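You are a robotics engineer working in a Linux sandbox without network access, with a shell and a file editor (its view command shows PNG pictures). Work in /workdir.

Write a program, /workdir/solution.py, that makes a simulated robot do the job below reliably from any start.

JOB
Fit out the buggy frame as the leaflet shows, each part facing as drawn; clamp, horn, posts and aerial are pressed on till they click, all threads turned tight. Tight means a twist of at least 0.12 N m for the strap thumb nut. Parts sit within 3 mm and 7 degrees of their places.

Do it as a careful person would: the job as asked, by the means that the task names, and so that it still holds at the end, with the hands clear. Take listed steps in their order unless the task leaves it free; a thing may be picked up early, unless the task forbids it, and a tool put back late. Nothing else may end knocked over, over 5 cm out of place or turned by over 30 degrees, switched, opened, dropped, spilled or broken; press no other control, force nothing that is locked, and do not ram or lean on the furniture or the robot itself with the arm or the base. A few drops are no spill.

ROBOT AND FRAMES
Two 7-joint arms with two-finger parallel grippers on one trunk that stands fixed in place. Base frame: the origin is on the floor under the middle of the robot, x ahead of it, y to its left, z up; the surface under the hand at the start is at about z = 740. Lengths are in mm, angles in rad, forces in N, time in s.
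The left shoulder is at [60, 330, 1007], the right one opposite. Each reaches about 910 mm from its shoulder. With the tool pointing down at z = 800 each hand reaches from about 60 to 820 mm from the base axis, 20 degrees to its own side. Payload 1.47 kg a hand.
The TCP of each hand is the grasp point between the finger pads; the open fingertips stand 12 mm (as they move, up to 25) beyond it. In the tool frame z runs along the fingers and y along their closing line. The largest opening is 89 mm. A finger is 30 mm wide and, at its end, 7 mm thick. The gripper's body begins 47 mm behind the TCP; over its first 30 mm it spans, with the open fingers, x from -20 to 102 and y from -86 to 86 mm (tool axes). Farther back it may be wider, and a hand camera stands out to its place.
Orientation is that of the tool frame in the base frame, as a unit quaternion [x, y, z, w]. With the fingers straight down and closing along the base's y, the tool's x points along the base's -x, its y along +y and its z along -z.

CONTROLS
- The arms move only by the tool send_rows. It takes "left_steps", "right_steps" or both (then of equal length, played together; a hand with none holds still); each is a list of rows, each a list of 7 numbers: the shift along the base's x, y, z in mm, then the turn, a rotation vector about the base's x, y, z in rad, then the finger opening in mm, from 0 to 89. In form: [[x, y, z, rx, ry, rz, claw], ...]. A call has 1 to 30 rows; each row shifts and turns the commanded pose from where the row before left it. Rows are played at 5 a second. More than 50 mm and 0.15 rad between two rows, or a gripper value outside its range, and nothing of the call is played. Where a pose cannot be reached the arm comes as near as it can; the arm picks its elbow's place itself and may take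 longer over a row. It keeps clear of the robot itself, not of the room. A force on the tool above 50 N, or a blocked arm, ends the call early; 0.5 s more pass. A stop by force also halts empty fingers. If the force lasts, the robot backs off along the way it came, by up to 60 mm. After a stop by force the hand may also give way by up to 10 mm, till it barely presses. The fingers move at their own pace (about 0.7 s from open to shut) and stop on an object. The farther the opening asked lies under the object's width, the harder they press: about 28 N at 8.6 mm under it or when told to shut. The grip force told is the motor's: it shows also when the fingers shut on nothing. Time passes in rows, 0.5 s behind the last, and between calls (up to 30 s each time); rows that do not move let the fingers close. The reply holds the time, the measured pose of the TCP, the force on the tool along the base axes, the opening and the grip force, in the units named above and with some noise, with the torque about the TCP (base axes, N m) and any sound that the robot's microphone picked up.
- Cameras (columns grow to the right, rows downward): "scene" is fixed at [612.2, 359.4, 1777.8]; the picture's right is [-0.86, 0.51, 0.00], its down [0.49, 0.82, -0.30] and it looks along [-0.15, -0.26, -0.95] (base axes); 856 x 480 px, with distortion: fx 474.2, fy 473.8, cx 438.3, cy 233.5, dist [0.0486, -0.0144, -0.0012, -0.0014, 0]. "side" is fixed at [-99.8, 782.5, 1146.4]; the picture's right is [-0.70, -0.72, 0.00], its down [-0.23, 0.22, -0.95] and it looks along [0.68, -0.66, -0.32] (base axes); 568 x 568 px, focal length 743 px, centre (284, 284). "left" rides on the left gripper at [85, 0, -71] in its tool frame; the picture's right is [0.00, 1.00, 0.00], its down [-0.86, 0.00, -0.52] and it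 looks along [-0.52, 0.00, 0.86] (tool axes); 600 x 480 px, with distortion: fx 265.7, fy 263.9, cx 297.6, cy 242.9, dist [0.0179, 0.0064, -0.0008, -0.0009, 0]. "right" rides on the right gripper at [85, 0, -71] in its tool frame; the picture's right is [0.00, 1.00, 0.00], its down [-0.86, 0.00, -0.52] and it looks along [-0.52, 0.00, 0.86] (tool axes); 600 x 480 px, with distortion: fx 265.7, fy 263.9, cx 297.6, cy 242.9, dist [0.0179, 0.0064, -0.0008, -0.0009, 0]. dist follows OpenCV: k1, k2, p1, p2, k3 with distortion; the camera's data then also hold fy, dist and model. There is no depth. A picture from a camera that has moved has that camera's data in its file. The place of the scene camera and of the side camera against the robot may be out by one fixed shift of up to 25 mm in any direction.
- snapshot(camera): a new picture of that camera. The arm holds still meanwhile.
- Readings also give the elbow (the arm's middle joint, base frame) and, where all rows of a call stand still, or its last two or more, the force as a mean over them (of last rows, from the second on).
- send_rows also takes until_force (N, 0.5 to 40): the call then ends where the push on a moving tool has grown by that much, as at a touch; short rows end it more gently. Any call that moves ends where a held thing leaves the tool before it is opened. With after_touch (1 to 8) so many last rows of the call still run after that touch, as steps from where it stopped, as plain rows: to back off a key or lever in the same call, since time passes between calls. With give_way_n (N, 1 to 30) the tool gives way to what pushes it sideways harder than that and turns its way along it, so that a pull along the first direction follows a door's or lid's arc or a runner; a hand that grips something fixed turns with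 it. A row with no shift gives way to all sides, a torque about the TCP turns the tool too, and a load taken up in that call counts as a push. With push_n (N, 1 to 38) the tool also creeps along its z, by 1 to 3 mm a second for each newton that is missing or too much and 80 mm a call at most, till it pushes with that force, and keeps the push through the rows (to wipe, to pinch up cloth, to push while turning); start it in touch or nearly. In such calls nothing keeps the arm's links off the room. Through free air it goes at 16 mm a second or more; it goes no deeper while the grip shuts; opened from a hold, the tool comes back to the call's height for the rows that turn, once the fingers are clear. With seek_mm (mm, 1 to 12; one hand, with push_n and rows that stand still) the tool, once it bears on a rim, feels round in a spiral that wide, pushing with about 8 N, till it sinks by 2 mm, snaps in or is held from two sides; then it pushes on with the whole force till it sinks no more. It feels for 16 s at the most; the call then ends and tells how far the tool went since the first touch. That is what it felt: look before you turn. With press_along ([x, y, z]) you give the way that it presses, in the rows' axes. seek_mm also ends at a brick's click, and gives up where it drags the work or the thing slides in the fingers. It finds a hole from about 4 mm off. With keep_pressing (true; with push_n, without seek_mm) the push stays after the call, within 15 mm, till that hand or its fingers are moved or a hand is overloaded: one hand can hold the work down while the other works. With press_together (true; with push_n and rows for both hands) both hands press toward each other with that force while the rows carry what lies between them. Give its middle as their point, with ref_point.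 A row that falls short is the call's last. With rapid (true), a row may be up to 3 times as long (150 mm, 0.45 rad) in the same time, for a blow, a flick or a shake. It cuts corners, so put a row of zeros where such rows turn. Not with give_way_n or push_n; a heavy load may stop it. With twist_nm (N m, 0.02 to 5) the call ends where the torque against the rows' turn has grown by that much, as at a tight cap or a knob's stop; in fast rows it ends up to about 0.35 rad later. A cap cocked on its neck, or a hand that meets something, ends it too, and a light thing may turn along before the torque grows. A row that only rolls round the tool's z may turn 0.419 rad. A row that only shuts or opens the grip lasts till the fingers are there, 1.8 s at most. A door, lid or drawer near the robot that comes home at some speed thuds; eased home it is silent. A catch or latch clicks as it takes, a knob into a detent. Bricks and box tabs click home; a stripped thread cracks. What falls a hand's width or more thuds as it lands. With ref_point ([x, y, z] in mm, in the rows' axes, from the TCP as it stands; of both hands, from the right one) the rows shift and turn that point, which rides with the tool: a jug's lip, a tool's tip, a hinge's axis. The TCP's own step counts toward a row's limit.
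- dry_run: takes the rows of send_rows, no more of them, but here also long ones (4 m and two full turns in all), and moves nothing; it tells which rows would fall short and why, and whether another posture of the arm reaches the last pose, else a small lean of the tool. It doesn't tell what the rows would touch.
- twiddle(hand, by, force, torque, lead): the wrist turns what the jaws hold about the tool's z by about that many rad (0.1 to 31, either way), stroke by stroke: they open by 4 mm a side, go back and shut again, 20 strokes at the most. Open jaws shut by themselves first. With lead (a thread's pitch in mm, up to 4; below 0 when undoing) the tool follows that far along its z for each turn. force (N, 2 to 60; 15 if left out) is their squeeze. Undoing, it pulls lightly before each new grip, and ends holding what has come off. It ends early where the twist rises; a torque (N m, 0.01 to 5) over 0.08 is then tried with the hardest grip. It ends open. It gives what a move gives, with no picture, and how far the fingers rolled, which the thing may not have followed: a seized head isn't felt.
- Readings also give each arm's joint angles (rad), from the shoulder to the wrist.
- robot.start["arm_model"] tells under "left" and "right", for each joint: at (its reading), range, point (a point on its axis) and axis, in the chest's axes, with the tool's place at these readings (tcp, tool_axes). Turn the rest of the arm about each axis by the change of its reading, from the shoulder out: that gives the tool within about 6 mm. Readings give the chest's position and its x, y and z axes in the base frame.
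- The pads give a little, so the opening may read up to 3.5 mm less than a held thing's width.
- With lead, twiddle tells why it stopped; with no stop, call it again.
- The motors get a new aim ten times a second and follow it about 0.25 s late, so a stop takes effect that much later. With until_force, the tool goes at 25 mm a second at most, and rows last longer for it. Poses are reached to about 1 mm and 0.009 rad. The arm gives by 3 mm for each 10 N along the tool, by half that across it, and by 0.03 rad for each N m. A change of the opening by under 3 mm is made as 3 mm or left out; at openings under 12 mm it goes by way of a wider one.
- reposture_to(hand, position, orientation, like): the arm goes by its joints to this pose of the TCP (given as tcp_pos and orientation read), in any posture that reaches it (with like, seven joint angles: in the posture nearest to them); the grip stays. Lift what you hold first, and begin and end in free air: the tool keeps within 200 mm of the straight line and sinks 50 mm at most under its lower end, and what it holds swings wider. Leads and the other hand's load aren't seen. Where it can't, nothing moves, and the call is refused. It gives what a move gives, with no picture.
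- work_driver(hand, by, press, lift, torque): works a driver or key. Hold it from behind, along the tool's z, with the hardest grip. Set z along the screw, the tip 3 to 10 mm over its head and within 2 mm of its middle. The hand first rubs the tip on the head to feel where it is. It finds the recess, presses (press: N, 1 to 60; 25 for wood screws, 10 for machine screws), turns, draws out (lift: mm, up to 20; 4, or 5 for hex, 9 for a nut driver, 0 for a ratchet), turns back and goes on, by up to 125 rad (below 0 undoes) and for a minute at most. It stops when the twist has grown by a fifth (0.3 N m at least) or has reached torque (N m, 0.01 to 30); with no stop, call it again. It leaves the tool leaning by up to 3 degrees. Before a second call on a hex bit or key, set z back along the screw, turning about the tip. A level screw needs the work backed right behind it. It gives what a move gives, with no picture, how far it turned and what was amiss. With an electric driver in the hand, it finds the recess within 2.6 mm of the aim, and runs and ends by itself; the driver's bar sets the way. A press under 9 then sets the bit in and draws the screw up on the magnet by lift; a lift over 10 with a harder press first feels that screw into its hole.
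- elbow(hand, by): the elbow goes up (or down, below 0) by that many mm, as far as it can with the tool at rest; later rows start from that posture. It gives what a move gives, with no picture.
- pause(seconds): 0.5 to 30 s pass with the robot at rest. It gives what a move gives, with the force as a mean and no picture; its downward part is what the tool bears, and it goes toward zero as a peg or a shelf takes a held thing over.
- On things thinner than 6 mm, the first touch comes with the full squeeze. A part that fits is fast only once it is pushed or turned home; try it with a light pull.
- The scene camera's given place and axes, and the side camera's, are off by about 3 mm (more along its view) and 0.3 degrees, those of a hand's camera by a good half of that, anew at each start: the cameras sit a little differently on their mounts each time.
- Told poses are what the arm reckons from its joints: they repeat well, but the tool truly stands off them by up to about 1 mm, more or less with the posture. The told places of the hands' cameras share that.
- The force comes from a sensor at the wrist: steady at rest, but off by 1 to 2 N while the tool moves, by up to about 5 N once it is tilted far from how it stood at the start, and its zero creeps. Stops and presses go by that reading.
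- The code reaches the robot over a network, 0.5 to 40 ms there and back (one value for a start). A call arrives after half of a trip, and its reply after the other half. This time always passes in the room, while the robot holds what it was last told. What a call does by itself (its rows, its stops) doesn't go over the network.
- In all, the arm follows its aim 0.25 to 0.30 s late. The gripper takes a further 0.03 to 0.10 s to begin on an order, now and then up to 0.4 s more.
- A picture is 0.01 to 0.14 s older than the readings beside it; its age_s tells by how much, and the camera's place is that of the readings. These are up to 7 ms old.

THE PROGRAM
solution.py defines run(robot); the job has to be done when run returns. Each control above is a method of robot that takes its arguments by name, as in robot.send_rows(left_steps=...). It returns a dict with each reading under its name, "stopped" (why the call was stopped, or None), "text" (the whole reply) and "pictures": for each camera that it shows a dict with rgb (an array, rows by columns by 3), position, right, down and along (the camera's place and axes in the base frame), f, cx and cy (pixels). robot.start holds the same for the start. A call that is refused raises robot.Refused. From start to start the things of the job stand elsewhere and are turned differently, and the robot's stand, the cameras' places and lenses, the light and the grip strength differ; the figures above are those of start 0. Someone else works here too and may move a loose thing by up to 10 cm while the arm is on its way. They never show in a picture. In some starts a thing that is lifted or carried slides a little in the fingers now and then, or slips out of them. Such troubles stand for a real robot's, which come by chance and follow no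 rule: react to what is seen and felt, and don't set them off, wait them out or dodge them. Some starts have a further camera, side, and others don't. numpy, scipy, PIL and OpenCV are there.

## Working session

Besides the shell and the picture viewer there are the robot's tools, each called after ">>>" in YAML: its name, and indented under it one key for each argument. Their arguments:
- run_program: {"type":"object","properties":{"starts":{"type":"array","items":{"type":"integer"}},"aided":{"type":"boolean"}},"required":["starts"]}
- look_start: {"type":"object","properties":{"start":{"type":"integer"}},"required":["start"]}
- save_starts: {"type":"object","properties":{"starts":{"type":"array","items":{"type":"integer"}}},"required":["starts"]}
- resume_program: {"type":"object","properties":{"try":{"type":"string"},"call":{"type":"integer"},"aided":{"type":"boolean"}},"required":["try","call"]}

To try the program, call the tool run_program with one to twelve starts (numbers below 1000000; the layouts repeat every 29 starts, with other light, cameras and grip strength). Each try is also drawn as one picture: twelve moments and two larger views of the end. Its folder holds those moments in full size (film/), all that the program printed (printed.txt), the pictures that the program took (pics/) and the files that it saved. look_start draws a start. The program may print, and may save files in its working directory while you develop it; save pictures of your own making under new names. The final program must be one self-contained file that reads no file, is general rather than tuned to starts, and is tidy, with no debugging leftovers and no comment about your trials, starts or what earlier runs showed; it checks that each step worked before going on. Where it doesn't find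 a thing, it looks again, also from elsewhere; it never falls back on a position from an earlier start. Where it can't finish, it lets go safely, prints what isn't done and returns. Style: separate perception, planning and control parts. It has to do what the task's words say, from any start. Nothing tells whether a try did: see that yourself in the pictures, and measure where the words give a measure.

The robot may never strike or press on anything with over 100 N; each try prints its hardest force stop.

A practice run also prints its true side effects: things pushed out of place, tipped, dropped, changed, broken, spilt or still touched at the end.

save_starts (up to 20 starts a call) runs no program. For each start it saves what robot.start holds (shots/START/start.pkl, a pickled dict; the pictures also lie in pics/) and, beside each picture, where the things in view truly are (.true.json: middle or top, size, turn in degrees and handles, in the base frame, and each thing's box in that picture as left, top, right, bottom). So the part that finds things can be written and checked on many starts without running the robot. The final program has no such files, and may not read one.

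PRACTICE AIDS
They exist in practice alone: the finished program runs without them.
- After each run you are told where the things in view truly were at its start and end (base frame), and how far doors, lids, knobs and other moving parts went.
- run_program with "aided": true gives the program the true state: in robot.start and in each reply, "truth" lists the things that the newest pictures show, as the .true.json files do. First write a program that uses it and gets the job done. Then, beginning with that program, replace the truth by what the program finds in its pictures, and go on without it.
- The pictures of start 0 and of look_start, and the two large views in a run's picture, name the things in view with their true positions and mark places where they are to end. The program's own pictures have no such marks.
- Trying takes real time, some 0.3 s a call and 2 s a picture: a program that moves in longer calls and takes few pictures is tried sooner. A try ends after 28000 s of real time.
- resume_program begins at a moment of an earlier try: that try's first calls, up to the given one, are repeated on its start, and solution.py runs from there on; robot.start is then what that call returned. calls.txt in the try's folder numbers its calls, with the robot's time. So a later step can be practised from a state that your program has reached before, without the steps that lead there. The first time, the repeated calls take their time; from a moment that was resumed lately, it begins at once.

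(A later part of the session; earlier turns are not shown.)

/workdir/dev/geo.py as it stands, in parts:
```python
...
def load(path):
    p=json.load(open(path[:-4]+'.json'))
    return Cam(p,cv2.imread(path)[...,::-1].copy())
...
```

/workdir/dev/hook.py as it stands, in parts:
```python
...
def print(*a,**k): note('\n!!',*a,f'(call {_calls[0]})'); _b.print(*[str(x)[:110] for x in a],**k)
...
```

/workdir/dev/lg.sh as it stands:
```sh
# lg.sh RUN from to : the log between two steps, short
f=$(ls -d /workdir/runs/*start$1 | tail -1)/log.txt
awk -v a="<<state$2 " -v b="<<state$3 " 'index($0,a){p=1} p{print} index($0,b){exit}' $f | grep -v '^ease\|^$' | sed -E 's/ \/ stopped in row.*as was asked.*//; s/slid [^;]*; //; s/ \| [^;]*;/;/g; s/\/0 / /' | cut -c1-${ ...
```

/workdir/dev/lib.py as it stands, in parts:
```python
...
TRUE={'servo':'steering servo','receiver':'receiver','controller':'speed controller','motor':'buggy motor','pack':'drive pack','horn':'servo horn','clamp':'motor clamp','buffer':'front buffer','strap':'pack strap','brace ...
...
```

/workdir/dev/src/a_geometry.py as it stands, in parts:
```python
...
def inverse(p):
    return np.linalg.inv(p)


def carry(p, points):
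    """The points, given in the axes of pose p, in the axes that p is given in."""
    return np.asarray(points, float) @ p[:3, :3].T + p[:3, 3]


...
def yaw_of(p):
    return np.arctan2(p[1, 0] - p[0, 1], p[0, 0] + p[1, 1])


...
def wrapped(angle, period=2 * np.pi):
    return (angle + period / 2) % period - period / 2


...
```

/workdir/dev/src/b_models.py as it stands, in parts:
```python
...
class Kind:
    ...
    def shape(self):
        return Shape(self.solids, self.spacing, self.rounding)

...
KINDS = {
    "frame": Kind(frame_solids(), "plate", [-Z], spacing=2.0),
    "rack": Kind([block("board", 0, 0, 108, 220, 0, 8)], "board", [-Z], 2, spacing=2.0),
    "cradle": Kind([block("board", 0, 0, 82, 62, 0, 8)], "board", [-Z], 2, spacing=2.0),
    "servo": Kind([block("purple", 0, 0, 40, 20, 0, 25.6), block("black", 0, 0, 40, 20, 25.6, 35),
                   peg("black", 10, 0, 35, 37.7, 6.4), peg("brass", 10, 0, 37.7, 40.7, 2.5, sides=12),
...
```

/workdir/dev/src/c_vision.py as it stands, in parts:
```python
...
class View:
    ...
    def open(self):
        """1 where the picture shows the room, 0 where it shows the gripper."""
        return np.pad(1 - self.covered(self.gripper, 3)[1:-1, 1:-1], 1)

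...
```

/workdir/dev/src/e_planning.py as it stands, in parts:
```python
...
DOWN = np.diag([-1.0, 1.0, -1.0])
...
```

View /workdir/out/m1.png

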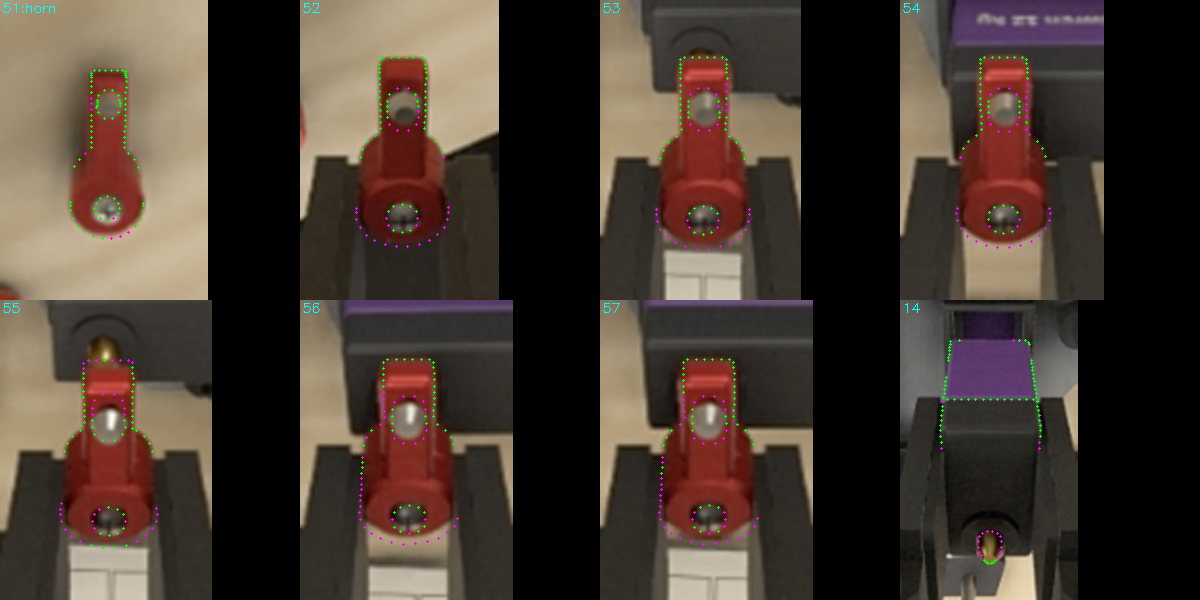

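```bash
cd /workdir; cat dev/lib.py | head -70; python3 - <<'E'
import pickle
L=pickle.load(open('/workdir/runs/029_start116/looks.pkl','rb'))[0]
print(L[14]['truth'][:2])
E
```

```text
import glob,os,json,sys
for _f in sorted(glob.glob('/workdir/dev/src/*.py')):
    exec(compile(open(_f).read(),_f,'exec'))
def loadpic(path):
    p=json.load(open(path[:-4]+'.json')); p['rgb']=cv2.imread(path)[...,::-1].copy(); return p
def draw(view,shape,place,others=(),k=3,pad=15,im=None):
    o=Outline(view,shape,place,others)
    if not len(o.local): return np.zeros((10,10,3),np.uint8)
    off,tr=o.offsets(o.strengths(3),np.zeros(len(o.local)),1.2)
    lo=np.maximum(o.pixels.min(0)-pad,0).astype(int); hi=(o.pixels.max(0)+pad).astype(int)
    im=np.clip(255*(np.clip(view.rgb[lo[1]:hi[1],lo[0]:hi[0],::-1],0,255)/255)**0.75,0,255).astype(np.uint8)
    if k>20: k=k/max(im.shape[:2])
    im=cv2.resize(im,None,fx=k,fy=k,interpolation=cv2.INTER_CUBIC)
    for p,t,f in zip(o.pixels,tr,off):
        q=((p-lo+0.5)*k-0.5)
        cv2.circle(im,tuple(int(round(v)) for v in q),1,(0,255,0) if t>0.3 and abs(f)<1 else (255,0,255),-1)
    return im
import pickle,time
np.set_printoptions(suppress=True,linewidth=200,precision=3)
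def quat_pose(p,q): return pose(p,Rotation.from_quat(q).as_matrix())
def load_survey(s,run='012',verbose=False):
    st,log=pickle.load(open(f'/workdir/runs/{run}_start{s}/survey.pkl','rb')); views=[]; cams={}
    for h in ('left','right'):
        cam=cams[h]=Camera()
        vs=[View(p,cam,T,o) for side,p,T,o,q in log if side==h]
        fit=cam.calibrate([v for v in vs if v.opening>88])
        for v in vs: v.place=v.tool@cam.mount
        C=inverse(Camera().mount)@cam.mount
        if verbose: print(s,h,'share',round(fit.share,2),fit.count,'corr',C[:3,3],rotvec_of(C[:3,:3])*1000,'mount',cam.mount[:3,3])
        views+=vs
    return st,views,cams
TRUE={'servo':'steering servo','receiver':'receiver','controller':'speed controller','motor':'buggy motor','pack':'drive pack','horn':'servo horn','clamp':'motor clamp','buffer':'front buffer','strap':'pack strap','brace':'buffer brace','nut':'strap thumb nut','tall stay':'tall blue damper stay','short stay':'short red damper stay','post':'body post'}
def truth(s):
    T={}
    for f in glob.glob(f'/workdir/shots/{s%29}/pics/000_*.true.json'):
        for t in json.load(open(f))['things']: T[(t['name'],tuple(t['centre']))]=t
    return list(T.values())
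def off_truth(th,T):
    c=[t for t in T if t['name']==TRUE.get(th.name)]
    if not c: return f'{th.middle.round(0)} {np.degrees(yaw_of(th.place)):.0f}'
    t=min(c,key=lambda t:np.linalg.norm(th.middle-t['centre'])); d=np.linalg.norm(th.middle-t['centre'])
    return f'{d:.1f}'
class Run:
    def __init__(s,name):
        s.dir=glob.glob(f'/workdir/runs/{name}*')[0]; s.looks,s.scene_dict,s.start=pickle.load(open(s.dir+'/looks.pkl','rb'))
        s.files=[f for f in sorted(glob.glob(s.dir+'/pics/*.png'),key=lambda f:int(os.path.basename(f).split('_')[0])) if not os.path.basename(f).startswith('000') and ('left' in f or 'right' in f)]
        s.files=s.files[len(s.files)-len(s.looks):]
    def view(s,n):
        l=s.looks[n]; cam=Camera.__new__(Camera); cam.__dict__.update({k:l[k] for k in ('mount','table','window')})
        return View(loadpic(s.files[n]),cam,l['tool'],l['opening'])
    def scene(s,n,when='before'):
        l=s.looks[n]; d=l.get(when) or s.looks[n+1]['before']; sc=Scene.__new__(Scene); sc.__dict__.update(s.scene_dict); sc.leaflets=[(leaflet_shape(a,b),p) for a,b,p in sc.leaflets]; sc.things=[Thing(*t) for t in d['things']]
        held=None
        if d['held'] is not None: held=sc.things[d['held']]; held.place=l['tool']@d['hold']
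        return sc,held
def tile(ims,cols,size=330):
    out=[]
    for im in ims:
        k=size/max(im.shape[:2]); im=cv2.resize(im,None,fx=k,fy=k) if abs(k-1)>0.02 else im
        t=np.zeros((size,size,3),np.uint8); t[:im.shape[0],:im.shape[1]]=im[:size,:size]; out.append(t)
    while len(out)%cols: out.append(out[0]*0)
    return np.vstack([np.hstack(out[i:i+cols]) for i in range(0,len(out),cols)])

def told_place(picture):
    u, _, v = np.linalg.svd(np.array([picture["right"], picture["down"], picture["along"]]).T)
    return pose(picture["position"], u @ v)
def note(*a,end='\n'):
    if os.environ.get('NOTE'): print(*a,end=end)
def note_fit(name,fit,before,near):
    change=fit.place@inverse(before)
[{'name': 'buggy motor', 'centre': [557.0, 420.0, 758.0], 'size': [63.0, 36.0, 36.0], 'yaw': 94.0, 'tilt': 0, 'foot_top_z': [740.0, 776.0]}, {'name': 'speed controller', 'centre': [462.0, 416.0, 751.0], 'size': [34.0, 32.0, 23.0], 'yaw': 44.0, 'tilt': 0, 'foot_top_z': [740.0, 763.0]}]
```

```bash
cd /workdir; cat > dev/t_slides.py <<'E'
from lib import *
import lib
for d in sorted(glob.glob('/workdir/runs/'+sys.argv[1]+'*')):
    looks=pickle.load(open(d+'/looks.pkl','rb'))[0]; prev=None
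    for n,l in enumerate(looks):
        b=l['before']
        if b['held'] is None: prev=None; continue
        name=b['things'][b['held']][0]; T=[t for t in l['truth'] if t['name']==TRUE.get(name)]
        if not T: continue
        mid=carry(l['tool']@b['hold'],KINDS[name].shape.middle)
        t=min(T,key=lambda t:np.linalg.norm(mid-t['centre']))
        loc=carry(inverse(l['tool']),t['centre'])
        if prev is None or prev[0]!=name: ref=carry(b['hold'],KINDS[name].shape.middle); kind='first'
        else: ref=prev[1]; kind='next'
        if np.linalg.norm(loc-ref)>(3 if kind=='first' else 2.2): print(d[-3:],n,name,kind,(loc-ref).round(1),'gravity in tool',(-l['tool'][2,:3]).round(2),'open',l['opening'],'tilt',t['tilt'],prev and prev[2], 'yaw-tool',round(wrapped(t['yaw']-np.degrees(yaw_of(l['tool'][:3,:3]@DOWN)),360)),prev and prev[3])
        prev=(name,loc,t['tilt'],round(wrapped(t['yaw']-np.degrees(yaw_of(l['tool'][:3,:3]@DOWN)),360)))
E
export OMP_NUM_THREADS=1 OPENBLAS_NUM_THREADS=1; python3 dev/t_slides.py 029;  python3 dev/t_slides.py 027
```

```text
116 14 servo next [0.4 0.2 5. ] gravity in tool [ 0. -0.  1.] open 20.1 tilt 1 0 yaw-tool 0 0
117 89 receiver first [-3.3  0.3  5.8] gravity in tool [0.01 0.   1.  ] open 26.0 tilt 0 None yaw-tool -89 None
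118 87 horn next [-4.  -1.5 -6.3] gravity in tool [ 0.1  -0.01  0.99] open 14.0 tilt 34 6 yaw-tool -82 -91
120 34 motor first [-2.4 -0.1  3.3] gravity in tool [-0.31 -0.2   0.93] open 35.4 tilt 11 None yaw-tool 1 None
120 68 clamp next [ 0.7 -0.2  3.7] gravity in tool [-0.02 -0.01  1.  ] open 59.8 tilt 1 0 yaw-tool 0 0
121 96 nut first [ 1.6 -0.9 -2.9] gravity in tool [0.01 0.05 1.  ] open 22.0 tilt 180 None yaw-tool 60 None
```

```bash
cd /workdir; W=200 bash dev/lg.sh 117 0 1 | head -24; W=200 bash dev/lg.sh 117 0 1 | tail -12; echo; W=200 bash dev/lg.sh 124 0 1
```

```text
<<state0 call 46 clock 94.2 real 189 cpu 29>>
#17 lying 0.83 0.4 1.0 -0.1; TRUE [ 0.6 -0.3  0. ] tilt 0/0 yaw 170.0/170
== receiver: left w30.0 last True square True cost 2.0 t=104.2 [0, 0] grip 0.0 False
missed by [0.2 0.5 1.1]
!! receiver: the fingers missed the receiver (call 55)
#18 hunted receiver [467. 203. 749.] 0.84
#19 #20 studied 0.89 -0.4 0.1 -0.1; TRUE [ 0.1 -0.1  0. ] tilt 0/180 yaw 170.0/101
#21 #22 studied 0.88 -0.1 -0.1 -0.0; TRUE [ 0.2 -0.1  0.1] tilt 0/180 yaw 170.0/109
!! receiver: there is no way to take the receiver to its seat (call 65)
#23 hunted receiver [468. 203. 749.] 0.88
#24 #25 studied 0.89 -0.7 -0.1 -0.0; TRUE [ 0.2 -0.2  0. ] tilt 0/180 yaw 170.0/157
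#26 #27 studied 0.88 -0.2 -0.0 -0.0; TRUE [ 0.3 -0.2  0.1] tilt 0/180 yaw 170.0/140
!! receiver: there is no way to take the receiver to its seat (call 75)
#28 hunted receiver [468. 203. 749.] 0.88
#29 #30 studied 0.87 -0.7 -0.1 -0.0; TRUE [ 0.  -0.2 -0. ] tilt 0/180 yaw 170.0/142
#31 #32 studied 0.89 -0.2 0.0 -0.0; TRUE [ 0.2 -0.3  0. ] tilt 0/180 yaw 170.0/140
!! receiver: there is no way to take the receiver to its seat (call 85)
#33 #34 #35 #36 #37 hunted receiver [468. 210. 755.] 0.73
#38 #39 studied 0.89 -0.2 -6.0 -7.0; TRUE [ 0.3  0.1 -0. ] tilt 0/180 yaw 170.0/71
#40 #41 studied 0.89 0.2 0.1 -0.1; TRUE [ 0.1 -0.1  0. ] tilt 0/180 yaw 170.0/128
!! receiver: there is no way to take the receiver to its seat (call 103)
#42 #43 #44 #45 hunted receiver [461. 196. 755.] 0.64
#46 #47 studied 0.90 -8.2 -4.7 -4.8; TRUE [ 0.2  0.  -0. ] tilt 0/180 yaw 170.0/-152
#48 #49 studied 0.89 0.1 0.2 -0.0; TRUE [ 0.1 -0.2 -0. ] tilt 0/180 yaw 170.0/-139
!! receiver: there is no way to take the receiver to its seat (call 181)
#81 #82 #83 #84 #85 hunted receiver [468. 209. 755.] 0.72
#86 #87 studied 0.50 -4.1 0.7 0.0; TRUE [ 2.7 -7.  -6. ] tilt 0/90 yaw 170.0/171
#88 lying 0.62 3.5 -3.6 0.0; TRUE [-0.8 -3.3 -6. ] tilt 0/90 yaw 170.0/172
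== receiver: left w26.0 last False square True cost inf t=349.5 [0, 0] grip 26.0 False
#89 firm 0.38/63 2.5 -0.6 0.0; TRUE [-0.4 -5.6 -3.5] tilt 0/82 yaw 173.0/172
!! receiver: the receiver slid in the fingers (call 202)
#90 firm 0.61/62 -0.0 -0.0 0.0; TRUE [ 0.1  4.5 -4.8] tilt 8/90 yaw 0.0/0
put True [ 0.7 -0.1  0.3]
#91 #92 rests 0.92 [ 0.  0. -1.] TRUE [ 0.2 -0.4  0. ] tilt 0/180 yaw 0.0/-110
!! Giving up: the receiver could not be fitted. (call 216)
!! Not done: receiver, controller, motor, pack, horn, clamp, buffer, strap, brace, nut, nut, tall stay, short stay, post, post, aerial. (call 219)

<<state0 call 48 clock 97.1 real 195 cpu 31>>
#18 lying 0.78 1.1 -0.4 0.0; TRUE [-0.4  0.8 -0.1] tilt 0/0 yaw -178.0/2
== receiver: left w37.6 last False square False cost 8.0 t=107.5 [30, 30] grip 38.8 False
#19 firm 0.77/146 0.2 0.1 -0.0; TRUE [-0.2  0.3 -0.2] tilt 0 yaw -177.0/3
#20 firm 0.81/141 -0.0 0.0 -0.0; TRUE [-0.7  0.2  0.3] tilt 0 yaw -135.0/45
put False [0.2 0.  0.2]
#21 #22 rests 0.87 [-0. -0. -1.] TRUE [ 0.3 -0.3 -0.1] tilt 0/180 yaw -135.0/-7
!! receiver: there is no way to take the receiver to its seat (call 69)
#23 hunted receiver [ 469. -117.  749.] 0.92
#24 #25 studied 0.83 -0.4 0.5 -0.1; TRUE [ 0.3 -0.4 -0.2] tilt 0/0 yaw -135.0/-135
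#26 lying 0.79 -0.5 0.2 0.0; TRUE [ 0.7 -0.5 -0.2] tilt 0/0 yaw -135.0/-135
== receiver: right w30.0 last True square True cost 1.4 t=160.0 [0, 0] grip 30.0 False
#27 firm 0.71/153 0.1 -0.1 0.1; TRUE [-0.1 -0.3 -0.5] tilt 0 yaw -135.0/46
#28 frame 0.51/738 -0.2 -0.0 0.2; firm 0.80/137 -0.1 0.0 0.0; TRUE [-0.1  0.2  0. ] tilt 0 yaw -90.0/90
#29 frame 0.45/648 0.2 -0.1 0.0; firm 0.66/138 0.0 -0.1 -0.0; TRUE [-0.1  0.6 -0.6] tilt 0/1 yaw -90.0/90
down [-0.2 -0.2  0.3] [0.1, -0.4, 0.5]
#30 frame 0.61/799 0.0 0.2 0.1; seated 0.80 -0.1 -0.1 0.1; TRUE [-0.2 -0.2 -0.4] tilt 0/0 yaw -90.0/-90
<<state1 call 93 clock 178.8 real 257 cpu 41>>
```

```bash
cd /workdir; W=200 bash dev/lg.sh 118 3 5; echo; W=200 bash dev/lg.sh 123 3 5
```

```text
<<state3 call 134 clock 247.7 real 324 cpu 37>>
#40 lying 0.70 -0.6 0.4 -0.1; TRUE [-0.4  0.  -0.4] tilt 0/0 yaw -84.0/96
== pack: left w46.0 last True square True cost 1.1 t=250.4 [0, 0] grip 0.0 False
missed by [-0.1  0.4  0.8]
!! pack: the fingers missed the pack (call 141)
#41 hunted pack [435. 129. 751.] 0.76
#42 #43 studied 0.82 0.6 -0.0 -0.0; TRUE [-1.1  0.6  0.6] tilt 0/0 yaw -84.0/96
#44 lying 0.71 -0.3 -0.4 -0.0; TRUE [-0.7  1.1  0.6] tilt 0/0 yaw -84.0/96
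== pack: right w46.0 last True square True cost 1.5 t=274.4 [0, 0] grip 46.1 False
#45 firm 0.92/487 -0.1 -0.0 0.1; TRUE [-0.7  1.1  0.3] tilt 0 yaw -84.0/-84
#46 frame 0.53/311 0.3 -2.0 0.3; firm 0.85/435 -0.1 -0.0 -0.0; TRUE [-0.4  1.2  0.4] tilt 0 yaw -91.0/-91
#47 frame 0.45/308 -0.2 -0.1 -0.0; firm 0.82/425 -0.0 -0.0 -0.0; TRUE [-0.1  0.5 -0.4] tilt 0 yaw -91.0/-91
down [-0.2 -0.2  0.7] [0.9, -0.2, -1.7]
#48 frame 0.62/524 -0.2 -0.1 -0.2; seated 0.76 -0.2 -0.2 0.3; TRUE [ 0.7  0.8 -0. ] tilt 0/0 yaw -91.0/-91
<<state4 call 165 clock 294.6 real 358 cpu 42>>
#49 lying 0.79 -0.5 -0.1 -0.0; TRUE [-0.   0.5  0.6] tilt 90/90 yaw 178.0/-100
== horn: right w31.6 last False square True cost 11.1 t=297.5 [0, 67] grip 32.0 False
#50 firm 0.62/104 -0.7 0.1 0.0; TRUE [-0.4  0.4  0.2] tilt 90/88 yaw 179.0/-100
#51 firm 0.70/104 -0.2 0.0 0.0; TRUE [-0.  -0.3  1.5] tilt 25/23 yaw -119.0/-120
put True [ 0.4  0.1 -0.5]
#52 #53 rests 0.81 [-0. -0.  1.] TRUE [ 0.1  0.8 -0.3] tilt 0 yaw -121.0/-120
#54 lying 0.76 -0.4 0.6 0.0; TRUE [ 0.6  0.2 -0.3] tilt 0/0 yaw -121.0/-120
== horn: right w13.6 last True square True cost 1.3 t=329.7 [0, 0] grip 14.0 False
#55 firm 0.48/84 -0.1 -0.1 -0.0; TRUE [ 0.7 -0.1  0.6] tilt 0/2 yaw -123.0/-121
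#56 frame 0.38/544 -0.4 0.3 0.1; firm 0.54/83 -0.1 0.0 -0.0; TRUE [0.6 0.8 0.6] tilt 2/1 yaw -93.0/-92
#57 frame 0.35/519 -0.0 0.0 0.0; firm 0.52/83 0.0 0.1 -0.0; TRUE [0.2 0.5 0.3] tilt 3 yaw -92.0/-91
down [0.1 0.2 3.3] [0.6, 0.1, 0.6]
#58 frame 0.51/566 0.1 0.5 0.1; seated 0.72 0.6 1.2 -0.0; TRUE [-0.3 -0.2 -0.5] tilt 6/0 yaw -98.0/-98
#59 seated 0.73 -0.3 1.3 0.0; TRUE [ 0.6 -0.2 -0.5] tilt 6/0 yaw -98.0/-97
#60 frame 0.72/636 0.7 -0.5 -0.1; TRUE [ 0.6 -0.2 -0.5] tilt 6 yaw -98.0/-97
!! horn: the horn is not home (call 203)
#61 #62 studied 0.77 -0.1 -0.1 0.0; TRUE [ 0.7 -0.1 -0.5] tilt 6/0 yaw -98.0/-97
#63 lying 0.68 0.4 0.1 0.0; TRUE [ 0.3 -0.2 -0.5] tilt 6/0 yaw -98.0/-97
== horn: right w13.6 last True square True cost 1.1 t=360.2 [0, 0] grip 14.0 False
#64 firm 0.53/77 0.0 0.3 0.0; TRUE [ 0.2  0.1 -0.5] tilt 1/1 yaw -97.0/-97
#65 frame 0.57/578 0.4 0.0 0.2; firm 0.48/81 0.1 -0.4 0.0; TRUE [ 4.5  0.2 -6.1] tilt 2/5 yaw -91.0/-91
!! horn: the horn slid in the fingers (call 216)
#66 firm 0.67/73 0.1 0.0 -0.0; TRUE [ 0.3  5.7 -5.2] tilt 7/1 yaw 0.0/0
put False [-0.5 -0.2 -1.1]
#67 #68 rests 0.78 [-0. -0.  1.] TRUE [-0.1  0.2 -0.3] tilt 0 yaw -1.0/-1
#69 lying 0.82 -0.2 -0.6 0.0; TRUE [ 0.   0.8 -0.3] tilt 0/0 yaw -1.0/-1
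== horn: right w13.6 last True square True cost 1.2 t=397.0 [0, 0] grip 14.0 False
#70 firm 0.50/90 -0.4 -0.1 -0.0; TRUE [0.2 0.1 1.1] tilt 0/3 yaw 0.0/-1
#71 frame 0.43/526 -1.1 0.3 -0.1; firm 0.49/80 0.0 0.5 -0.0; TRUE [1.  0.5 0.9] tilt 2 yaw -90.0/-90
#72 frame 0.34/520 -0.5 -0.3 0.0; firm 0.44/80 0.0 0.0 -0.0; TRUE [ 0.7  0.5 -0.1] tilt 3 yaw -91.0/-91
#73 frame 0.35/525 0.6 0.1 -0.0; firm 0.48/83 0.0 -0.6 -0.0; TRUE [ 0.8 -0.3  0.9] tilt 2/1 yaw -91.0/-91
#74 frame 0.36/524 -0.1 0.1 0.0; firm 0.46/82 0.0 -0.0 -0.0; TRUE [-0.1 -0.2  0.9] tilt 3 yaw -91.0/-91
down [ 1.  -0.3  2.8] [0.9, 0.2, 1.1]
#75 frame 0.53/590 -0.0 -0.1 0.0; seated 0.67 -0.5 1.4 0.0; TRUE [0.8 0.1 0. ] tilt 5/0 yaw -98.0/-97
#76 seated 0.73 0.3 1.2 -0.0; TRUE [-0.1  0.2  0. ] tilt 5/0 yaw -98.0/-97
#77 frame 0.72/679 0.3 0.3 0.4; TRUE [-0.1  0.2  0. ] tilt 5 yaw -98.0/-97
!! horn: the horn is not home (call 254)
#78 #79 studied 0.74 0.0 0.3 0.0; TRUE [-0.1 -0.1  0. ] tilt 5/0 yaw -98.0/-98
#80 lying 0.70 0.2 -0.3 0.0; TRUE [-0.3  0.2  0. ] tilt 5/0 yaw -98.0/-97
== horn: right w13.6 last True square True cost 1.5 t=433.4 [0, 0] grip 14.4 False
#81 firm 0.51/80 0.3 0.3 -0.0; TRUE [ 0.2  0.  -0.2] tilt 5/1 yaw -98.0/-98
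#82 frame 0.63/571 0.4 -0.6 -0.3; firm 0.50/78 -0.1 -0.1 -0.0; TRUE [-0.4  0.6  0.1] tilt 4 yaw -91.0/-91
#83 frame 0.53/565 0.1 0.3 0.0; firm 0.43/83 0.1 -0.3 -0.0; TRUE [ 3.7  0.4 -4.7] tilt 4/4 yaw -91.0/-91
!! horn: the horn slid in the fingers (call 269)
#84 frame 0.59/551 0.5 0.0 -0.3; firm 0.63/79 0.1 -0.0 -0.0; TRUE [ 3.8  0.6 -4. ] tilt 8 yaw -91.0/-91
#85 frame 0.50/522 -0.2 -0.4 0.0; firm 0.48/79 -0.2 0.0 -0.0; TRUE [ 3.4  0.7 -3.8] tilt 4/2 yaw -91.0/-91
#86 frame 0.55/515 0.0 -0.0 0.0; firm 0.56/78 0.0 0.2 -0.0; TRUE [ 4.   0.5 -3.7] tilt 6 yaw -91.0/-91
down [0.6 0.1 9.3] [1.4, 0.8, 1.5]
sought [3.2 2.6 5.3]
#87 frame 0.54/535 -0.1 0.4 -0.0; firm 0.07/81 0.4 -0.2 0.0; TRUE [ 7.3 -1.1  3. ] tilt 34 yaw -83.0/-91
#88 frame 0.51/525 0.2 -0.0 0.0; firm 0.08/86 0.4 -0.3 0.0; TRUE [ 6.6 -1.4  2.8] tilt 33 yaw -83.0/-91
down [ 0.1 -0.1  5.5] [1.0, 0.3, 0.6]
sought [-4.9  0.9  8.6]
!! horn: the horn does not go into its seat (call 294)
!! horn: there is no way to take the horn to its seat (call 295)
!! horn: there is no way to take the horn to its seat (call 296)
!! horn: there is no way to take the horn to its seat (call 297)
!! horn: there is no way to take the horn to its seat (call 298)
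!! horn: there is no way to take the horn to its seat (call 299)
!! Giving up: the horn could not be fitted. (call 300)
!! Not done: horn, clamp, buffer, strap, brace, nut, nut, tall stay, short stay, post, post, aerial. (call 302)

<<state3 call 167 clock 305.6 real 353 cpu 40>>
#52 lying 0.69 -2.4 -0.4 0.0; TRUE [ 0.4  0.3 -0.5] tilt 0/0 yaw -90.0/90
== pack: left w46.0 last True square True cost 1.1 t=308.2 [0, 0] missed by [ 0.4  0.3 11.8]
!! pack: the fingers missed the pack (call 172)
#53 hunted pack [534. 246. 752.] 0.71
#54 #55 studied 0.77 0.4 0.2 0.0; TRUE [-1.   1.   0.5] tilt 0/0 yaw -90.0/90
#56 lying 0.68 -0.3 -0.4 0.0; TRUE [-0.7  1.3  0.4] tilt 0/0 yaw -90.0/90
== pack: left w46.0 last True square True cost 1.3 t=322.5 [0, 0] grip 45.9 False
#57 firm 0.89/465 0.8 -0.0 0.1; TRUE [-0.1  0.7  0.5] tilt 0 yaw -90.0/91
#58 frame 0.58/310 -0.0 -0.5 -0.2; firm 0.88/385 -0.0 -0.0 -0.1; TRUE [0.3 0.1 0.1] tilt 0 yaw 88.0/-92
#59 frame 0.69/329 0.7 0.1 0.1; firm 0.84/414 -0.1 0.0 -0.0; TRUE [-0.1 -1.2  0.1] tilt 1 yaw 88.0/-92
#60 frame 0.64/332 -0.2 0.1 0.0; firm 0.83/413 -0.0 -0.0 0.0; TRUE [-0.  -0.4 -0. ] tilt 1 yaw 89.0/-91
down [-0.1 -0.2  0.8] [-0.9, -0.1, -2.4]
#61 frame 0.76/480 -0.2 0.1 0.4; seated 0.71 0.0 0.2 0.1; TRUE [-0.2 -0.9 -0.5] tilt 0/0 yaw 89.0/-91
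<<state4 call 197 clock 347.4 real 386 cpu 45>>
#62 lying 0.73 0.2 -0.7 0.0; TRUE [0.9 0.1 0.6] tilt 90/90 yaw -30.0/51
#63 lying 0.76 -0.0 -0.1 -0.0; TRUE [0.9 0.2 0.6] tilt 90/90 yaw -30.0/52
== horn: right w19.9 last False square False cost 11.8 t=361.2 [35, 35] grip 13.2 False
#64 firm 0.34/62 0.7 0.1 0.0; TRUE [ 0.1 -1.8  0.2] tilt 90/90 yaw -22.0/52
#65 firm 0.34/59 -0.2 0.7 -0.0; TRUE [-1.5 -0.9  0.8] tilt 90/90 yaw -70.0/-1
put True [ 0.3  0.5 -0.1]
#66 #67 rests 0.78 [0.99 0.15 0.  ] TRUE [ 0.4 -0.4  0.6] tilt 90/90 yaw -73.0/8
#68 lying 0.73 1.0 -0.1 -0.0; TRUE [-0.6 -0.3  0.7] tilt 90/90 yaw -73.0/9
== horn: left w31.6 last False square True cost 14.7 t=397.7 [0, 67] grip 31.9 False
#69 firm 0.58/99 -0.8 0.2 0.0; TRUE [-1.  0.  1.] tilt 90/89 yaw -73.0/9
#70 firm 0.62/97 -0.5 0.1 0.0; TRUE [-0.4  0.8  1.7] tilt 25/22 yaw 31.0/29
put True [ 0.1  0.3 -1.5]
#71 #72 rests 0.79 [0.15 0.35 0.93] TRUE [ 0.  -0.5 -1.3] tilt 23/22 yaw 31.0/33
#73 lying 0.75 -0.5 -0.5 0.0; TRUE [ 0.4 -0.  -1.4] tilt 23/22 yaw 31.0/32
== horn: right w13.6 last True square True cost 6.5 t=443.2 [32, 10] grip 14.0 False
#74 firm 0.53/83 -0.1 -0.2 -0.0; TRUE [ 0.1 -0.1 -0.4] tilt 22/23 yaw 29.0/32
#75 frame 0.53/506 -0.9 -1.2 -0.2; firm 0.65/77 -0.1 -0.1 -0.0; TRUE [-0.   0.3 -0.9] tilt 2/2 yaw -93.0/-91
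#76 frame 0.47/515 0.1 -0.1 0.0; firm 0.60/82 -0.1 0.1 -0.0; TRUE [ 0.2  0.2 -0.2] tilt 2 yaw -94.0/-92
down [0.4 0.4 2.6] [-0.5, -0.3, 1.0]
#77 frame 0.62/581 -0.0 0.3 0.1; seated 0.71 -0.6 0.8 0.0; TRUE [ 0.4  0.4 -0.5] tilt 6/0 yaw -97.0/-96
!! horn: the right hand fell short (call 259)
#78 #79 studied 0.77 0.1 -0.1 -0.0; TRUE [ 0.2  0.5 -0.5] tilt 6/0 yaw -97.0/-97
#80 lying 0.67 1.6 0.4 0.0; TRUE [-1.4  0.1 -0.5] tilt 6/0 yaw -97.0/-96
== horn: left w13.6 last True square True cost 4.8 t=493.5 [10, 10] grip 14.0 False
#81 firm 0.42/76 0.4 0.2 0.0; TRUE [-0.3 -0.3  0.2] tilt 2/2 yaw -96.0/-96
#82 frame 0.59/497 1.5 0.2 -0.1; firm 0.45/73 0.0 0.1 0.0; TRUE [-0.7 -0.2 -0.6] tilt 2 yaw -92.0/-91
#83 frame 0.53/519 -0.4 -0.0 -0.0; firm 0.42/72 0.1 0.0 0.0; TRUE [-0.4  0.1  0.1] tilt 1/1 yaw -92.0/-92
down [ 0.5 -0.5  2.2] [-1.4, 0.6, 0.4]
#84 frame 0.59/516 0.6 -0.4 -0.2; seated 0.71 0.4 -0.9 -0.0; TRUE [-1.3  0.2  0.4] tilt 0/0 yaw -90.0/-89
on crown [-2.2  0.7  1. ]
press [ 0.   0.3 -1.6] [-5.8, 4.3, 33.9] True
pressed True [-2.  1. -0.]
!! horn: the left hand fell short (call 299)
#85 #86 studied 0.73 -0.5 0.6 0.0; TRUE [-0.8 -0.4 -0.6] tilt 0/0 yaw -90.0/-90
#87 lying 0.72 -0.3 -0.3 0.0; TRUE [-0.5 -0.1 -0.6] tilt 0/0 yaw -90.0/-89
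== horn: left w13.6 last True square True cost 4.1 t=542.1 [10, 10] grip 14.0 False
#88 firm 0.48/83 -0.1 -0.1 -0.0; TRUE [-0.8  0.6 -0.9] tilt 0/3 yaw -90.0/-89
#89 frame 0.58/461 -1.9 0.6 0.1; firm 0.44/82 -0.0 0.1 -0.0; TRUE [-0.   0.4 -0.2] tilt 3 yaw -93.0/-92
#90 frame 0.41/524 0.1 0.0 0.0; firm 0.38/85 -0.1 0.1 -0.0; TRUE [-0.5  0.7  0.3] tilt 4 yaw -92.0/-92
down [1.3 0.1 8. ] [-1.3, -0.3, 0.5]
sought [ 0.6 -6.7  6.8]
#91 frame 0.52/498 3.6 -5.6 0.2; firm 0.34/77 0.5 0.2 -0.0; TRUE [-0.3  0.1  1.8] tilt 9 yaw -92.0/-92
#92 frame 0.49/524 -0.2 -0.3 0.0; firm 0.32/81 0.1 0.2 -0.0; TRUE [0.1 0.1 2.4] tilt 9 yaw -92.0/-92
down [ 0.3 -0.1  6. ] [-1.1, 0.1, 0.6]
sought [4.9 2.  0.5]
#93 frame 0.60/582 -0.1 1.5 0.0; seated 0.70 0.2 -0.2 0.0; TRUE [0.3 0.4 0.8] tilt 0/0 yaw -90.0/-89
!! horn: the left hand fell short (call 337)
#94 #95 studied 0.67 0.3 -0.5 0.0; TRUE [-0.   0.9  0.8] tilt 0/0 yaw -90.0/-89
#96 lying 0.72 -0.5 0.4 0.0; TRUE [0.4 0.4 0.8] tilt 0/0 yaw -90.0/-89
== horn: left w13.6 last True square True cost 4.2 t=610.7 [10, 10] grip 14.0 False
#97 firm 0.44/68 -0.2 0.1 0.0; TRUE [0.2 0.3 0.6] tilt 1/2 yaw -90.0/-89
#98 frame 0.50/532 0.3 0.3 -0.4; firm 0.38/81 0.0 0.1 0.0; TRUE [ 0.3 -0.   1.2] tilt 2 yaw -92.0/-91
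#99 frame 0.51/528 -0.2 -0.2 0.0; firm 0.43/83 -0.0 0.1 -0.0; TRUE [1.1 0.7 0.5] tilt 2/1 yaw -92.0/-92
down [ 0.2 -1.   5.6] [-0.9, -0.4, 0.3]
sought [-5.3 -4.2 -0. ]
#100 frame 0.58/542 3.4 -2.9 0.4; seated 0.70 0.4 -0.5 0.0; TRUE [ 0.7 -0.5  1.3] tilt 0/0 yaw -89.0/-90
!! horn: the left hand fell short (call 364)
#101 #102 studied 0.66 0.2 -0.9 0.1; TRUE [0.5 0.4 1.2] tilt 0/0 yaw -89.0/-88
#103 lying 0.67 -0.0 0.4 0.0; TRUE [ 0.5 -0.1  1.2] tilt 0/0 yaw -89.0/-89
== horn: left w13.6 last True square True cost 4.3 t=659.0 [10, 10] grip 14.0 False
#104 firm 0.36/81 -0.7 0.1 -0.0; TRUE [-0.2  0.5  1.2] tilt 0 yaw -89.0/-89
#105 frame 0.51/540 0.5 0.1 -0.5; firm 0.38/81 -0.7 0.2 -0.0; TRUE [-0.3 -0.   1.1] tilt 0 yaw -92.0/-91
#106 frame 0.50/524 -0.7 -0.4 0.0; firm 0.41/82 -0.7 0.2 -0.0; TRUE [0.9 0.4 1.2] tilt 0/1 yaw -92.0/-91
#107 frame 0.47/526 0.1 -0.2 0.0; firm 0.42/84 -0.1 0.1 -0.0; TRUE [1.  0.5 0.5] tilt 1/1 yaw -92.0/-92
down [0.2 0.3 3.5] [-1.1, 0.0, -1.3]
#108 frame 0.60/575 0.0 0.3 0.5; seated 0.72 1.7 -0.7 0.0; TRUE [-0.5  0.  -2.2] tilt 0/0 yaw -89.0/-89
!! horn: the left hand fell short (call 388)
#109 #110 studied 0.69 -0.8 0.4 -0.0; TRUE [ 0.3 -0.4 -2.1] tilt 0/0 yaw -89.0/-88
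#111 lying 0.75 0.8 -0.5 0.0; TRUE [-0.5  0.1 -2.1] tilt 0/0 yaw -89.0/-88
== horn: left w13.6 last True square True cost 4.3 t=687.4 [10, 10] grip 14.0 False
#112 firm 0.49/81 0.4 -0.0 0.0; TRUE [-1.5  0.3 -1.8] tilt 0/3 yaw -89.0/-89
#113 frame 0.47/541 0.1 0.0 -0.2; firm 0.39/82 0.0 0.0 -0.0; TRUE [-2.   0.2 -2.1] tilt 3 yaw -92.0/-91
#114 frame 0.46/538 0.1 -0.3 0.0; firm 0.45/86 -0.1 0.0 -0.0; TRUE [-1.5  0.4 -1.8] tilt 4/1 yaw -92.0/-92
#115 frame 0.48/522 -0.2 0.5 0.0; firm 0.45/86 0.0 0.0 0.0; TRUE [-1.3  0.2 -1.8] tilt 2 yaw -92.0/-91
down [1.  0.3 9.7] [-0.7, 0.4, 1.2]
sought [-0.4 -6.6  1.7]
#116 frame 0.13/469 -4.0 -1.0 0.3; seated 0.41 15.4 -5.9 0.3; TRUE [ 5.3 -0.1 -4.5] tilt 65/24 yaw -93.0/-87
#117 seated 0.00 -0.0 -0.0 -0.0; TRUE [ 19.1  -7.  -10.2] tilt 65/0 yaw -93.0/-91
!! horn: the horn is not where it was (call 415)
#118 hunted horn [736. -15. 745.] 0.56
#119 #120 studied 0.55 15.8 -23.5 24.3; TRUE [ -0.4 -10.4  21.7] tilt 65/86 yaw -93.0/-143
#121 #122 studied 0.59 -0.6 -1.2 4.2; TRUE [ 1.  -9.9 17.5] tilt 65/75 yaw -93.0/-161
!! horn: there is no way to take the horn to its seat (call 425)
#123 hunted horn [734. -16. 745.] 0.55
#124 #125 studied 0.57 13.8 -31.3 20.2; TRUE [ -0.5 -12.1  21.1] tilt 65/97 yaw -93.0/-160
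#126 #127 studied 0.61 0.6 -1.7 8.0; TRUE [ 0.5 -7.7 14.2] tilt 65/82 yaw -93.0/-146
!! horn: there is no way to take the horn to its seat (call 435)
#128 hunted horn [733. -13. 749.] 0.53
#129 #130 studied 0.54 18.7 -25.1 16.5; TRUE [  1.  -11.3  19.2] tilt 65/73 yaw -93.0/-153
#131 #132 studied 0.62 0.4 -2.8 -0.6; TRUE [ 0.7 -8.7 20.3] tilt 65/76 yaw -93.0/-142
!! horn: there is no way to take the horn to its seat (call 445)
#133 hunted horn [733. -16. 745.] 0.58
#134 #135 
!! horn: the horn is not where it was (call 451)
!! Giving up: the horn could not be fitted. (call 451)
!! Not done: horn, clamp, buffer, strap, brace, nut, nut, tall stay, short stay, post, post, aerial. (call 452)
```

```bash
cd /workdir; W=330 bash dev/lg.sh 121 10 11 | sed -E 's/frame [^;]*; //' | head -40; echo; W=330 bash dev/lg.sh 125 10 11 | sed -E 's/frame [^;]*; //'| head -24; echo;  W=200 bash dev/lg.sh 119 9 10 | head -5; grep -n . runs/029_start119/calls.txt | sed -n '280,286p' | cut -c1-300
```

```text
<<state10 call 323 clock 695.4 real 724 cpu 61>>
#88 lying 0.91 -0.0 0.7 -0.1; TRUE [-0.6  0.1  0.2] tilt 0/0 yaw -115.0/0
== nut: right w21.8 last True square True cost 1.8 t=697.7 [0, 0] grip 21.6 False
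#89 firm 0.82/62 -0.0 -0.0 0.0; TRUE [-0.5 -0.1  0.6] tilt 0/4 yaw -115.0/0
#90 firm 0.96/57 -0.2 -0.0 0.0; TRUE [0.2 1.  0.2] tilt 3/1 yaw -85.0/30
#91 firm 0.77/70 0.0 0.0 0.0; TRUE [-0.9  1.4 -0. ] tilt 3/1 yaw -85.0/30
down [-0.1  0.3  7.7] [-1.5, 0.2, 0.0]
[call 337 twiddle stopped: the grip shut on nothing]
twiddled [ 0.5  0.7 37.1] fingers rolled: 2.793 / strokes: 2 / stopped: the grip shut on nothing
#92 TRUE [-0.5 -0.4 -7.4] tilt 180 yaw -12.0/31
!! nut: the nut is not home (call 341)
#93 #94 studied 0.88 -0.2 -1.6 -10.1; TRUE [-0.6  1.1  2.7] tilt 180/3 yaw -12.0/33
#95 lying 0.81 -0.2 -0.1 -0.0; TRUE [-0.5  1.3  2.7] tilt 180/3 yaw -12.0/33
== nut: right w21.8 last True square True cost 3.2 t=743.1 [3, 0] grip 22.0 False
#96 firm 0.66/61 0.3 0.1 0.0; TRUE [-1.2  0.9  3. ] tilt 180/3 yaw -12.0/-72
#97 firm 0.67/64 -0.1 -0.1 0.0; TRUE [-0.5  1.4  3.7] tilt 177/1 yaw -44.0/-105
#98 firm 0.70/67 0.1 0.0 0.0; TRUE [-0.1  1.4  3.1] tilt 176/1 yaw -45.0/-105
#99 firm 0.61/66 -0.0 -0.1 0.0; TRUE [0.1 1.1 3.6] tilt 177 yaw -44.0/-105
down [ 0.1 -0.6  5.3] [-1.4, 0.2, 0.3]
[call 361 twiddle stopped: the grip shut on nothing]
twiddled [-1.5  6.4 40.5] fingers rolled: 3.665 / strokes: 2 / stopped: the grip shut on nothing
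#100 TRUE [-4.2  6.9  0.6] tilt 90 yaw 46.0/-105
!! nut: the nut is not home (call 365)
#101 #102 studied 0.77 -4.0 -5.1 3.3; TRUE [-0.4  0.8 -0.1] tilt 90/90 yaw 46.0/-27
#103 lying 0.87 0.2 -0.0 -0.0; TRUE [-0.6  0.8 -0.1] tilt 90/90 yaw 46.0/-27
== nut: right w21.8 last False square True cost inf t=792.5 [2, 0] grip 22.0 False
#104 firm 0.53/73 -0.2 -0.2 0.0; TRUE [-1.1  0.2  0.2] tilt 90/92 yaw 46.0/-43
#105 firm 0.75/71 -0.1 0.2 0.0; TRUE [-0.2  0.4 -0.5] tilt 88/91 yaw 82.0/-0
put True [ 0.3 -0.4  0.1]
#106 #107 rests 0.88 [-1.  0. -0.] TRUE [-1.   0.4 -0.9] tilt 90/90 yaw 91.0/0
#108 lying 0.92 -0.1 -0.2 -0.1; TRUE [-0.9  0.6 -0.8] tilt 90/90 yaw 91.0/1
== nut: right w21.8 last False square True cost inf t=821.0 [0, 0] grip 22.0 False
#109 firm 0.73/71 -0.3 0.1 0.0; TRUE [-0.9  0.1 -0. ] tilt 90/93 yaw 91.0/1
#110 firm 0.77/71 -0.0 -0.0 0.0; TRUE [-1.   0.1 -0.7] tilt 87/90 yaw 81.0/0
put True [-0.4  0.2  0.1]
#111 #112 rests 0.87 [-1.  0. -0.] TRUE [-0.5  0.6 -0.9] tilt 90/90 yaw 90.0/1
#113 lying 0.92 -0.4 0.4 -0.1; TRUE [-0.1  0.3 -0.8] tilt 90/90 yaw 90.0/-0
== nut: right w21.8 last False square True cost inf t=847.3 [0, 0] grip 22.0 False
#114 firm 0.70/70 0.1 0.0 0.0; TRUE [-0.3  0.3  0.1] tilt 90/93 yaw 89.0/-0
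#115 firm 0.75/71 -0.0 -0.1 0.0; TRUE [-0.5  0.3 -0.2] tilt 87/90 yaw 82.0/0

<<state10 call 339 clock 702.0 real 707 cpu 59>>
#93 lying 0.91 1.1 -0.1 -0.0; TRUE [0.9 0.  0.2] tilt 0/0 yaw -160.0/-0
== nut: right w21.8 last True square True cost 1.8 t=706.6 [0, 0] grip 21.6 False
#94 firm 0.78/72 -0.4 -0.0 0.0; TRUE [ 0.4 -1.1  0.1] tilt 0/2 yaw -160.0/-135
#95 firm 0.76/67 -0.0 0.0 0.0; TRUE [0.9 0.7 0.4] tilt 2 yaw 19.0/44
#96 firm 0.74/69 -0.0 -0.0 0.0; TRUE [0.6 0.6 0.2] tilt 2 yaw 19.0/45
down [-0.  -0.3  7.9] [0.2, -0.3, -0.6]
[call 355 twiddle stopped: the grip shut on nothing]
twiddled [ 0.8 -0.3 33.5] fingers rolled: 3.142 / strokes: 2 / stopped: the grip shut on nothing
#97 TRUE [ 17.9  22.5 -32.1] tilt 90 yaw 172.0/44
!! nut: the nut is not home (call 359)
#98 #99 studied 0.76 -7.3 -30.2 -27.7; TRUE [ 0.5  0.9 -1. ] tilt 90/90 yaw 172.0/82
!! nut: there is no way to take the nut to its seat (call 363)
#100 hunted nut [559. 109. 755.] 0.71
#101 #102 studied 0.73 0.5 2.0 -0.1; TRUE [ 0.6  0.5 -0.9] tilt 90/90 yaw 172.0/81
#103 #104 studied 0.77 0.1 -0.4 -0.0; TRUE [ 0.5  0.9 -0.9] tilt 90/90 yaw 172.0/81
!! nut: there is no way to take the nut to its seat (call 373)
#105 hunted nut [556. 107. 755.] 0.72
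#106 #107 studied 0.80 2.0 0.0 -0.0; TRUE [ 0.7  0.8 -1. ] tilt 90/90 yaw 172.0/82
#108 #109 studied 0.66 0.1 -0.1 -0.0; TRUE [ 0.5  0.9 -0.9] tilt 90/90 yaw 172.0/82
!! nut: there is no way to take the nut to its seat (call 383)
#110 hunted nut [538. -59. 790.] 0.69
#111 #112 studied 0.79 5.0 5.5 -15.6; TRUE [-0.4  0.3 -1.3] tilt 0/47 yaw 122.0/176
#113 #114 studied 0.90 -1.1 0.8 0.3; TRUE [ 0.6 -0.3 -0.5] tilt 0/2 yaw 122.0/179

<<state9 call 280 clock 465.9 real 469 cpu 52>>
!! nut: the left hand fell short (call 283)
!! nut: the left hand fell short (call 285)
!! nut: the left hand fell short (call 287)
!! nut: the left hand fell short (call 289)
280:280 465.9 s snapshot
281:281 467.2 s elbow
282:282 474.9 s send_rows
283:283 478.8 s send_rows
284:284 479.7 s elbow
285:285 480.9 s send_rows
286:286 481.8 s elbow
```

```bash
cd /workdir; for f in runs/029_*/log.txt runs/027_*/log.txt; do echo $f; grep -A12 '== nut' $f | grep -B2 -A3 '^down' | grep -v '^--\|^<<\|^$\|^\[call\|^!!' | sed -E 's/frame [^;]*; //; s/slid [^;]*; //; s/ \| [^;]*;/;/g' | cut -c1-140 | grep -v '^#.*lying' | awk '/^#/{l=$0;next} /^down/{print "  " l " || " $0; next} {print "      " $0}' | cut -c1-190; done 2>/dev/null | head -70
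```

```text
runs/029_start116/log.txt
runs/029_start117/log.txt
runs/029_start118/log.txt
runs/029_start119/log.txt
runs/029_start120/log.txt
  #93 firm 0.77/78 -0.1 0.0 0.0; TRUE [0.3 0.7 0.4] tilt 4/1 yaw 169.0/44 || down [ 0.1 -0.1  5.7] [-0.7, -0.6, 0.1]
      twiddled [ 1.3 -0.1 30. ] fingers rolled: 19.199 / strokes: 7
  #104 firm 0.96/54 -0.0 -0.0 0.0; TRUE [-0.1  0.6  0.4] tilt 4/1 yaw -149.0/29 || down [ 0.2 -0.6  6.1] [-0.4, -0.8, -0.1]
      twiddled [-0.8 -0.5 29.3] fingers rolled: 18.5 / strokes: 7
runs/029_start121/log.txt
  #84 firm 0.90/60 -0.0 -0.0 0.0; TRUE [-0.3  1.   0.6] tilt 2/0 yaw 117.0/-0 || down [ 0.  -0.2  5.4] [-0.9, 0.5, 0.7]
      twiddled [ 2.1 -1.6 27.5] fingers rolled: 18.5 / strokes: 7
  #91 firm 0.77/70 0.0 0.0 0.0; TRUE [-0.9  1.4 -0. ] tilt 3/1 yaw -85.0/30 || down [-0.1  0.3  7.7] [-1.5, 0.2, 0.0]
      twiddled [ 0.5  0.7 37.1] fingers rolled: 2.793 / strokes: 2 / stopped: the grip shut on nothing
  #99 firm 0.61/66 -0.0 -0.1 0.0; TRUE [0.1 1.1 3.6] tilt 177/0 yaw -44.0/-105 || down [ 0.1 -0.6  5.3] [-1.4, 0.2, 0.3]
      twiddled [-1.5  6.4 40.5] fingers rolled: 3.665 / strokes: 2 / stopped: the grip shut on nothing
runs/029_start122/log.txt
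  #127 firm 0.77/62 0.1 -0.0 0.0; TRUE [ 0.2 -0.9  0.8] tilt 3/0 yaw 66.0/-88 || down [-0.1 -0.4  5.3] [0.3, 0.2, 0.5]
      twiddled [-1.8 -0.5 30.1] fingers rolled: 20.071 / strokes: 7
  #133 firm 0.78/67 0.1 -0.0 0.0; TRUE [-0.   1.1  0.1] tilt 3/0 yaw -29.0/-89 || down [ 0.2 -0.5  7.2] [0.0, -0.6, 0.5]
      twiddled [-0.9  0.9 34.1] fingers rolled: 20.944 / strokes: 7
runs/029_start123/log.txt
runs/029_start124/log.txt
  #102 firm 0.85/62 0.0 -0.0 0.0; TRUE [-0.6 -1.6  0.5] tilt 2/1 yaw 116.0/-73 || down [-0.1  0.3  4.8] [-0.7, -0.4, 1.3]
      twiddled [-0.5 -0.2 27.6] fingers rolled: 17.453 / strokes: 7
  #109 firm 0.93/55 -0.3 -0.1 0.0; TRUE [ 0.2 -1.7  0.2] tilt 0/1 yaw 2.0/-73 || down [-0.  -0.1  4.8] [-0.5, -0.4, 1.3]
      twiddled [ 0.2 -0.9 27.8] fingers rolled: 17.104 / strokes: 6
runs/029_start125/log.txt
  #90 firm 0.78/78 -0.0 -0.0 0.0; TRUE [ 1.3 -0.1 -0. ] tilt 3/0 yaw 135.0/-165 || down [-0.4  0.1  5.5] [0.3, -0.2, -0.2]
      twiddled [ 0.9 -1.1 31.2] fingers rolled: 18.85 / strokes: 7
  #96 firm 0.74/69 -0.0 -0.0 0.0; TRUE [0.6 0.6 0.2] tilt 2/0 yaw 19.0/45 || down [-0.  -0.3  7.9] [0.2, -0.3, -0.6]
      twiddled [ 0.8 -0.3 33.5] fingers rolled: 3.142 / strokes: 2 / stopped: the grip shut on nothing
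runs/027_start100/log.txt
  #86 firm 0.94/53 -0.0 0.0 0.0; TRUE [-0.2  0.2  0.2] tilt 2/0 yaw -100.0/-60 || down [-0.  -0.4  5.7] [0.4, 0.4, -0.2]
      twiddled [-1.3 -0.8 28.4] fingers rolled: 16.93 / strokes: 6
  #93 firm 0.96/54 -0.1 -0.0 -0.0; TRUE [-0.6  0.3  0.2] tilt 1/0 yaw -161.0/-91 || down [-0.6 -0.4  5.6] [-0.2, -0.2, 0.2]
      twiddled [-0.9 -0.5 30.3] fingers rolled: 16.581 / strokes: 6
runs/027_start101/log.txt
  #134 firm 1.00/54 -0.0 0.0 0.0; TRUE [-0.9 -1.1  0.2] tilt 3/0 yaw 158.0/-15 || down [0.4 0.2 5.5] [0.1, -0.3, 0.8]
      twiddled [ 0.1  0.1 30.1] fingers rolled: 19.548 / strokes: 7
  #146 firm 0.93/57 -0.1 0.0 -0.0; TRUE [-0.8 -1.2  0.1] tilt 2/0 yaw -48.0/-91 || down [ 0.4 -0.2  5.4] [0.0, -0.5, 1.0]
      twiddled [-1.1 -0.3 27.3] fingers rolled: 18.151 / strokes: 7
```

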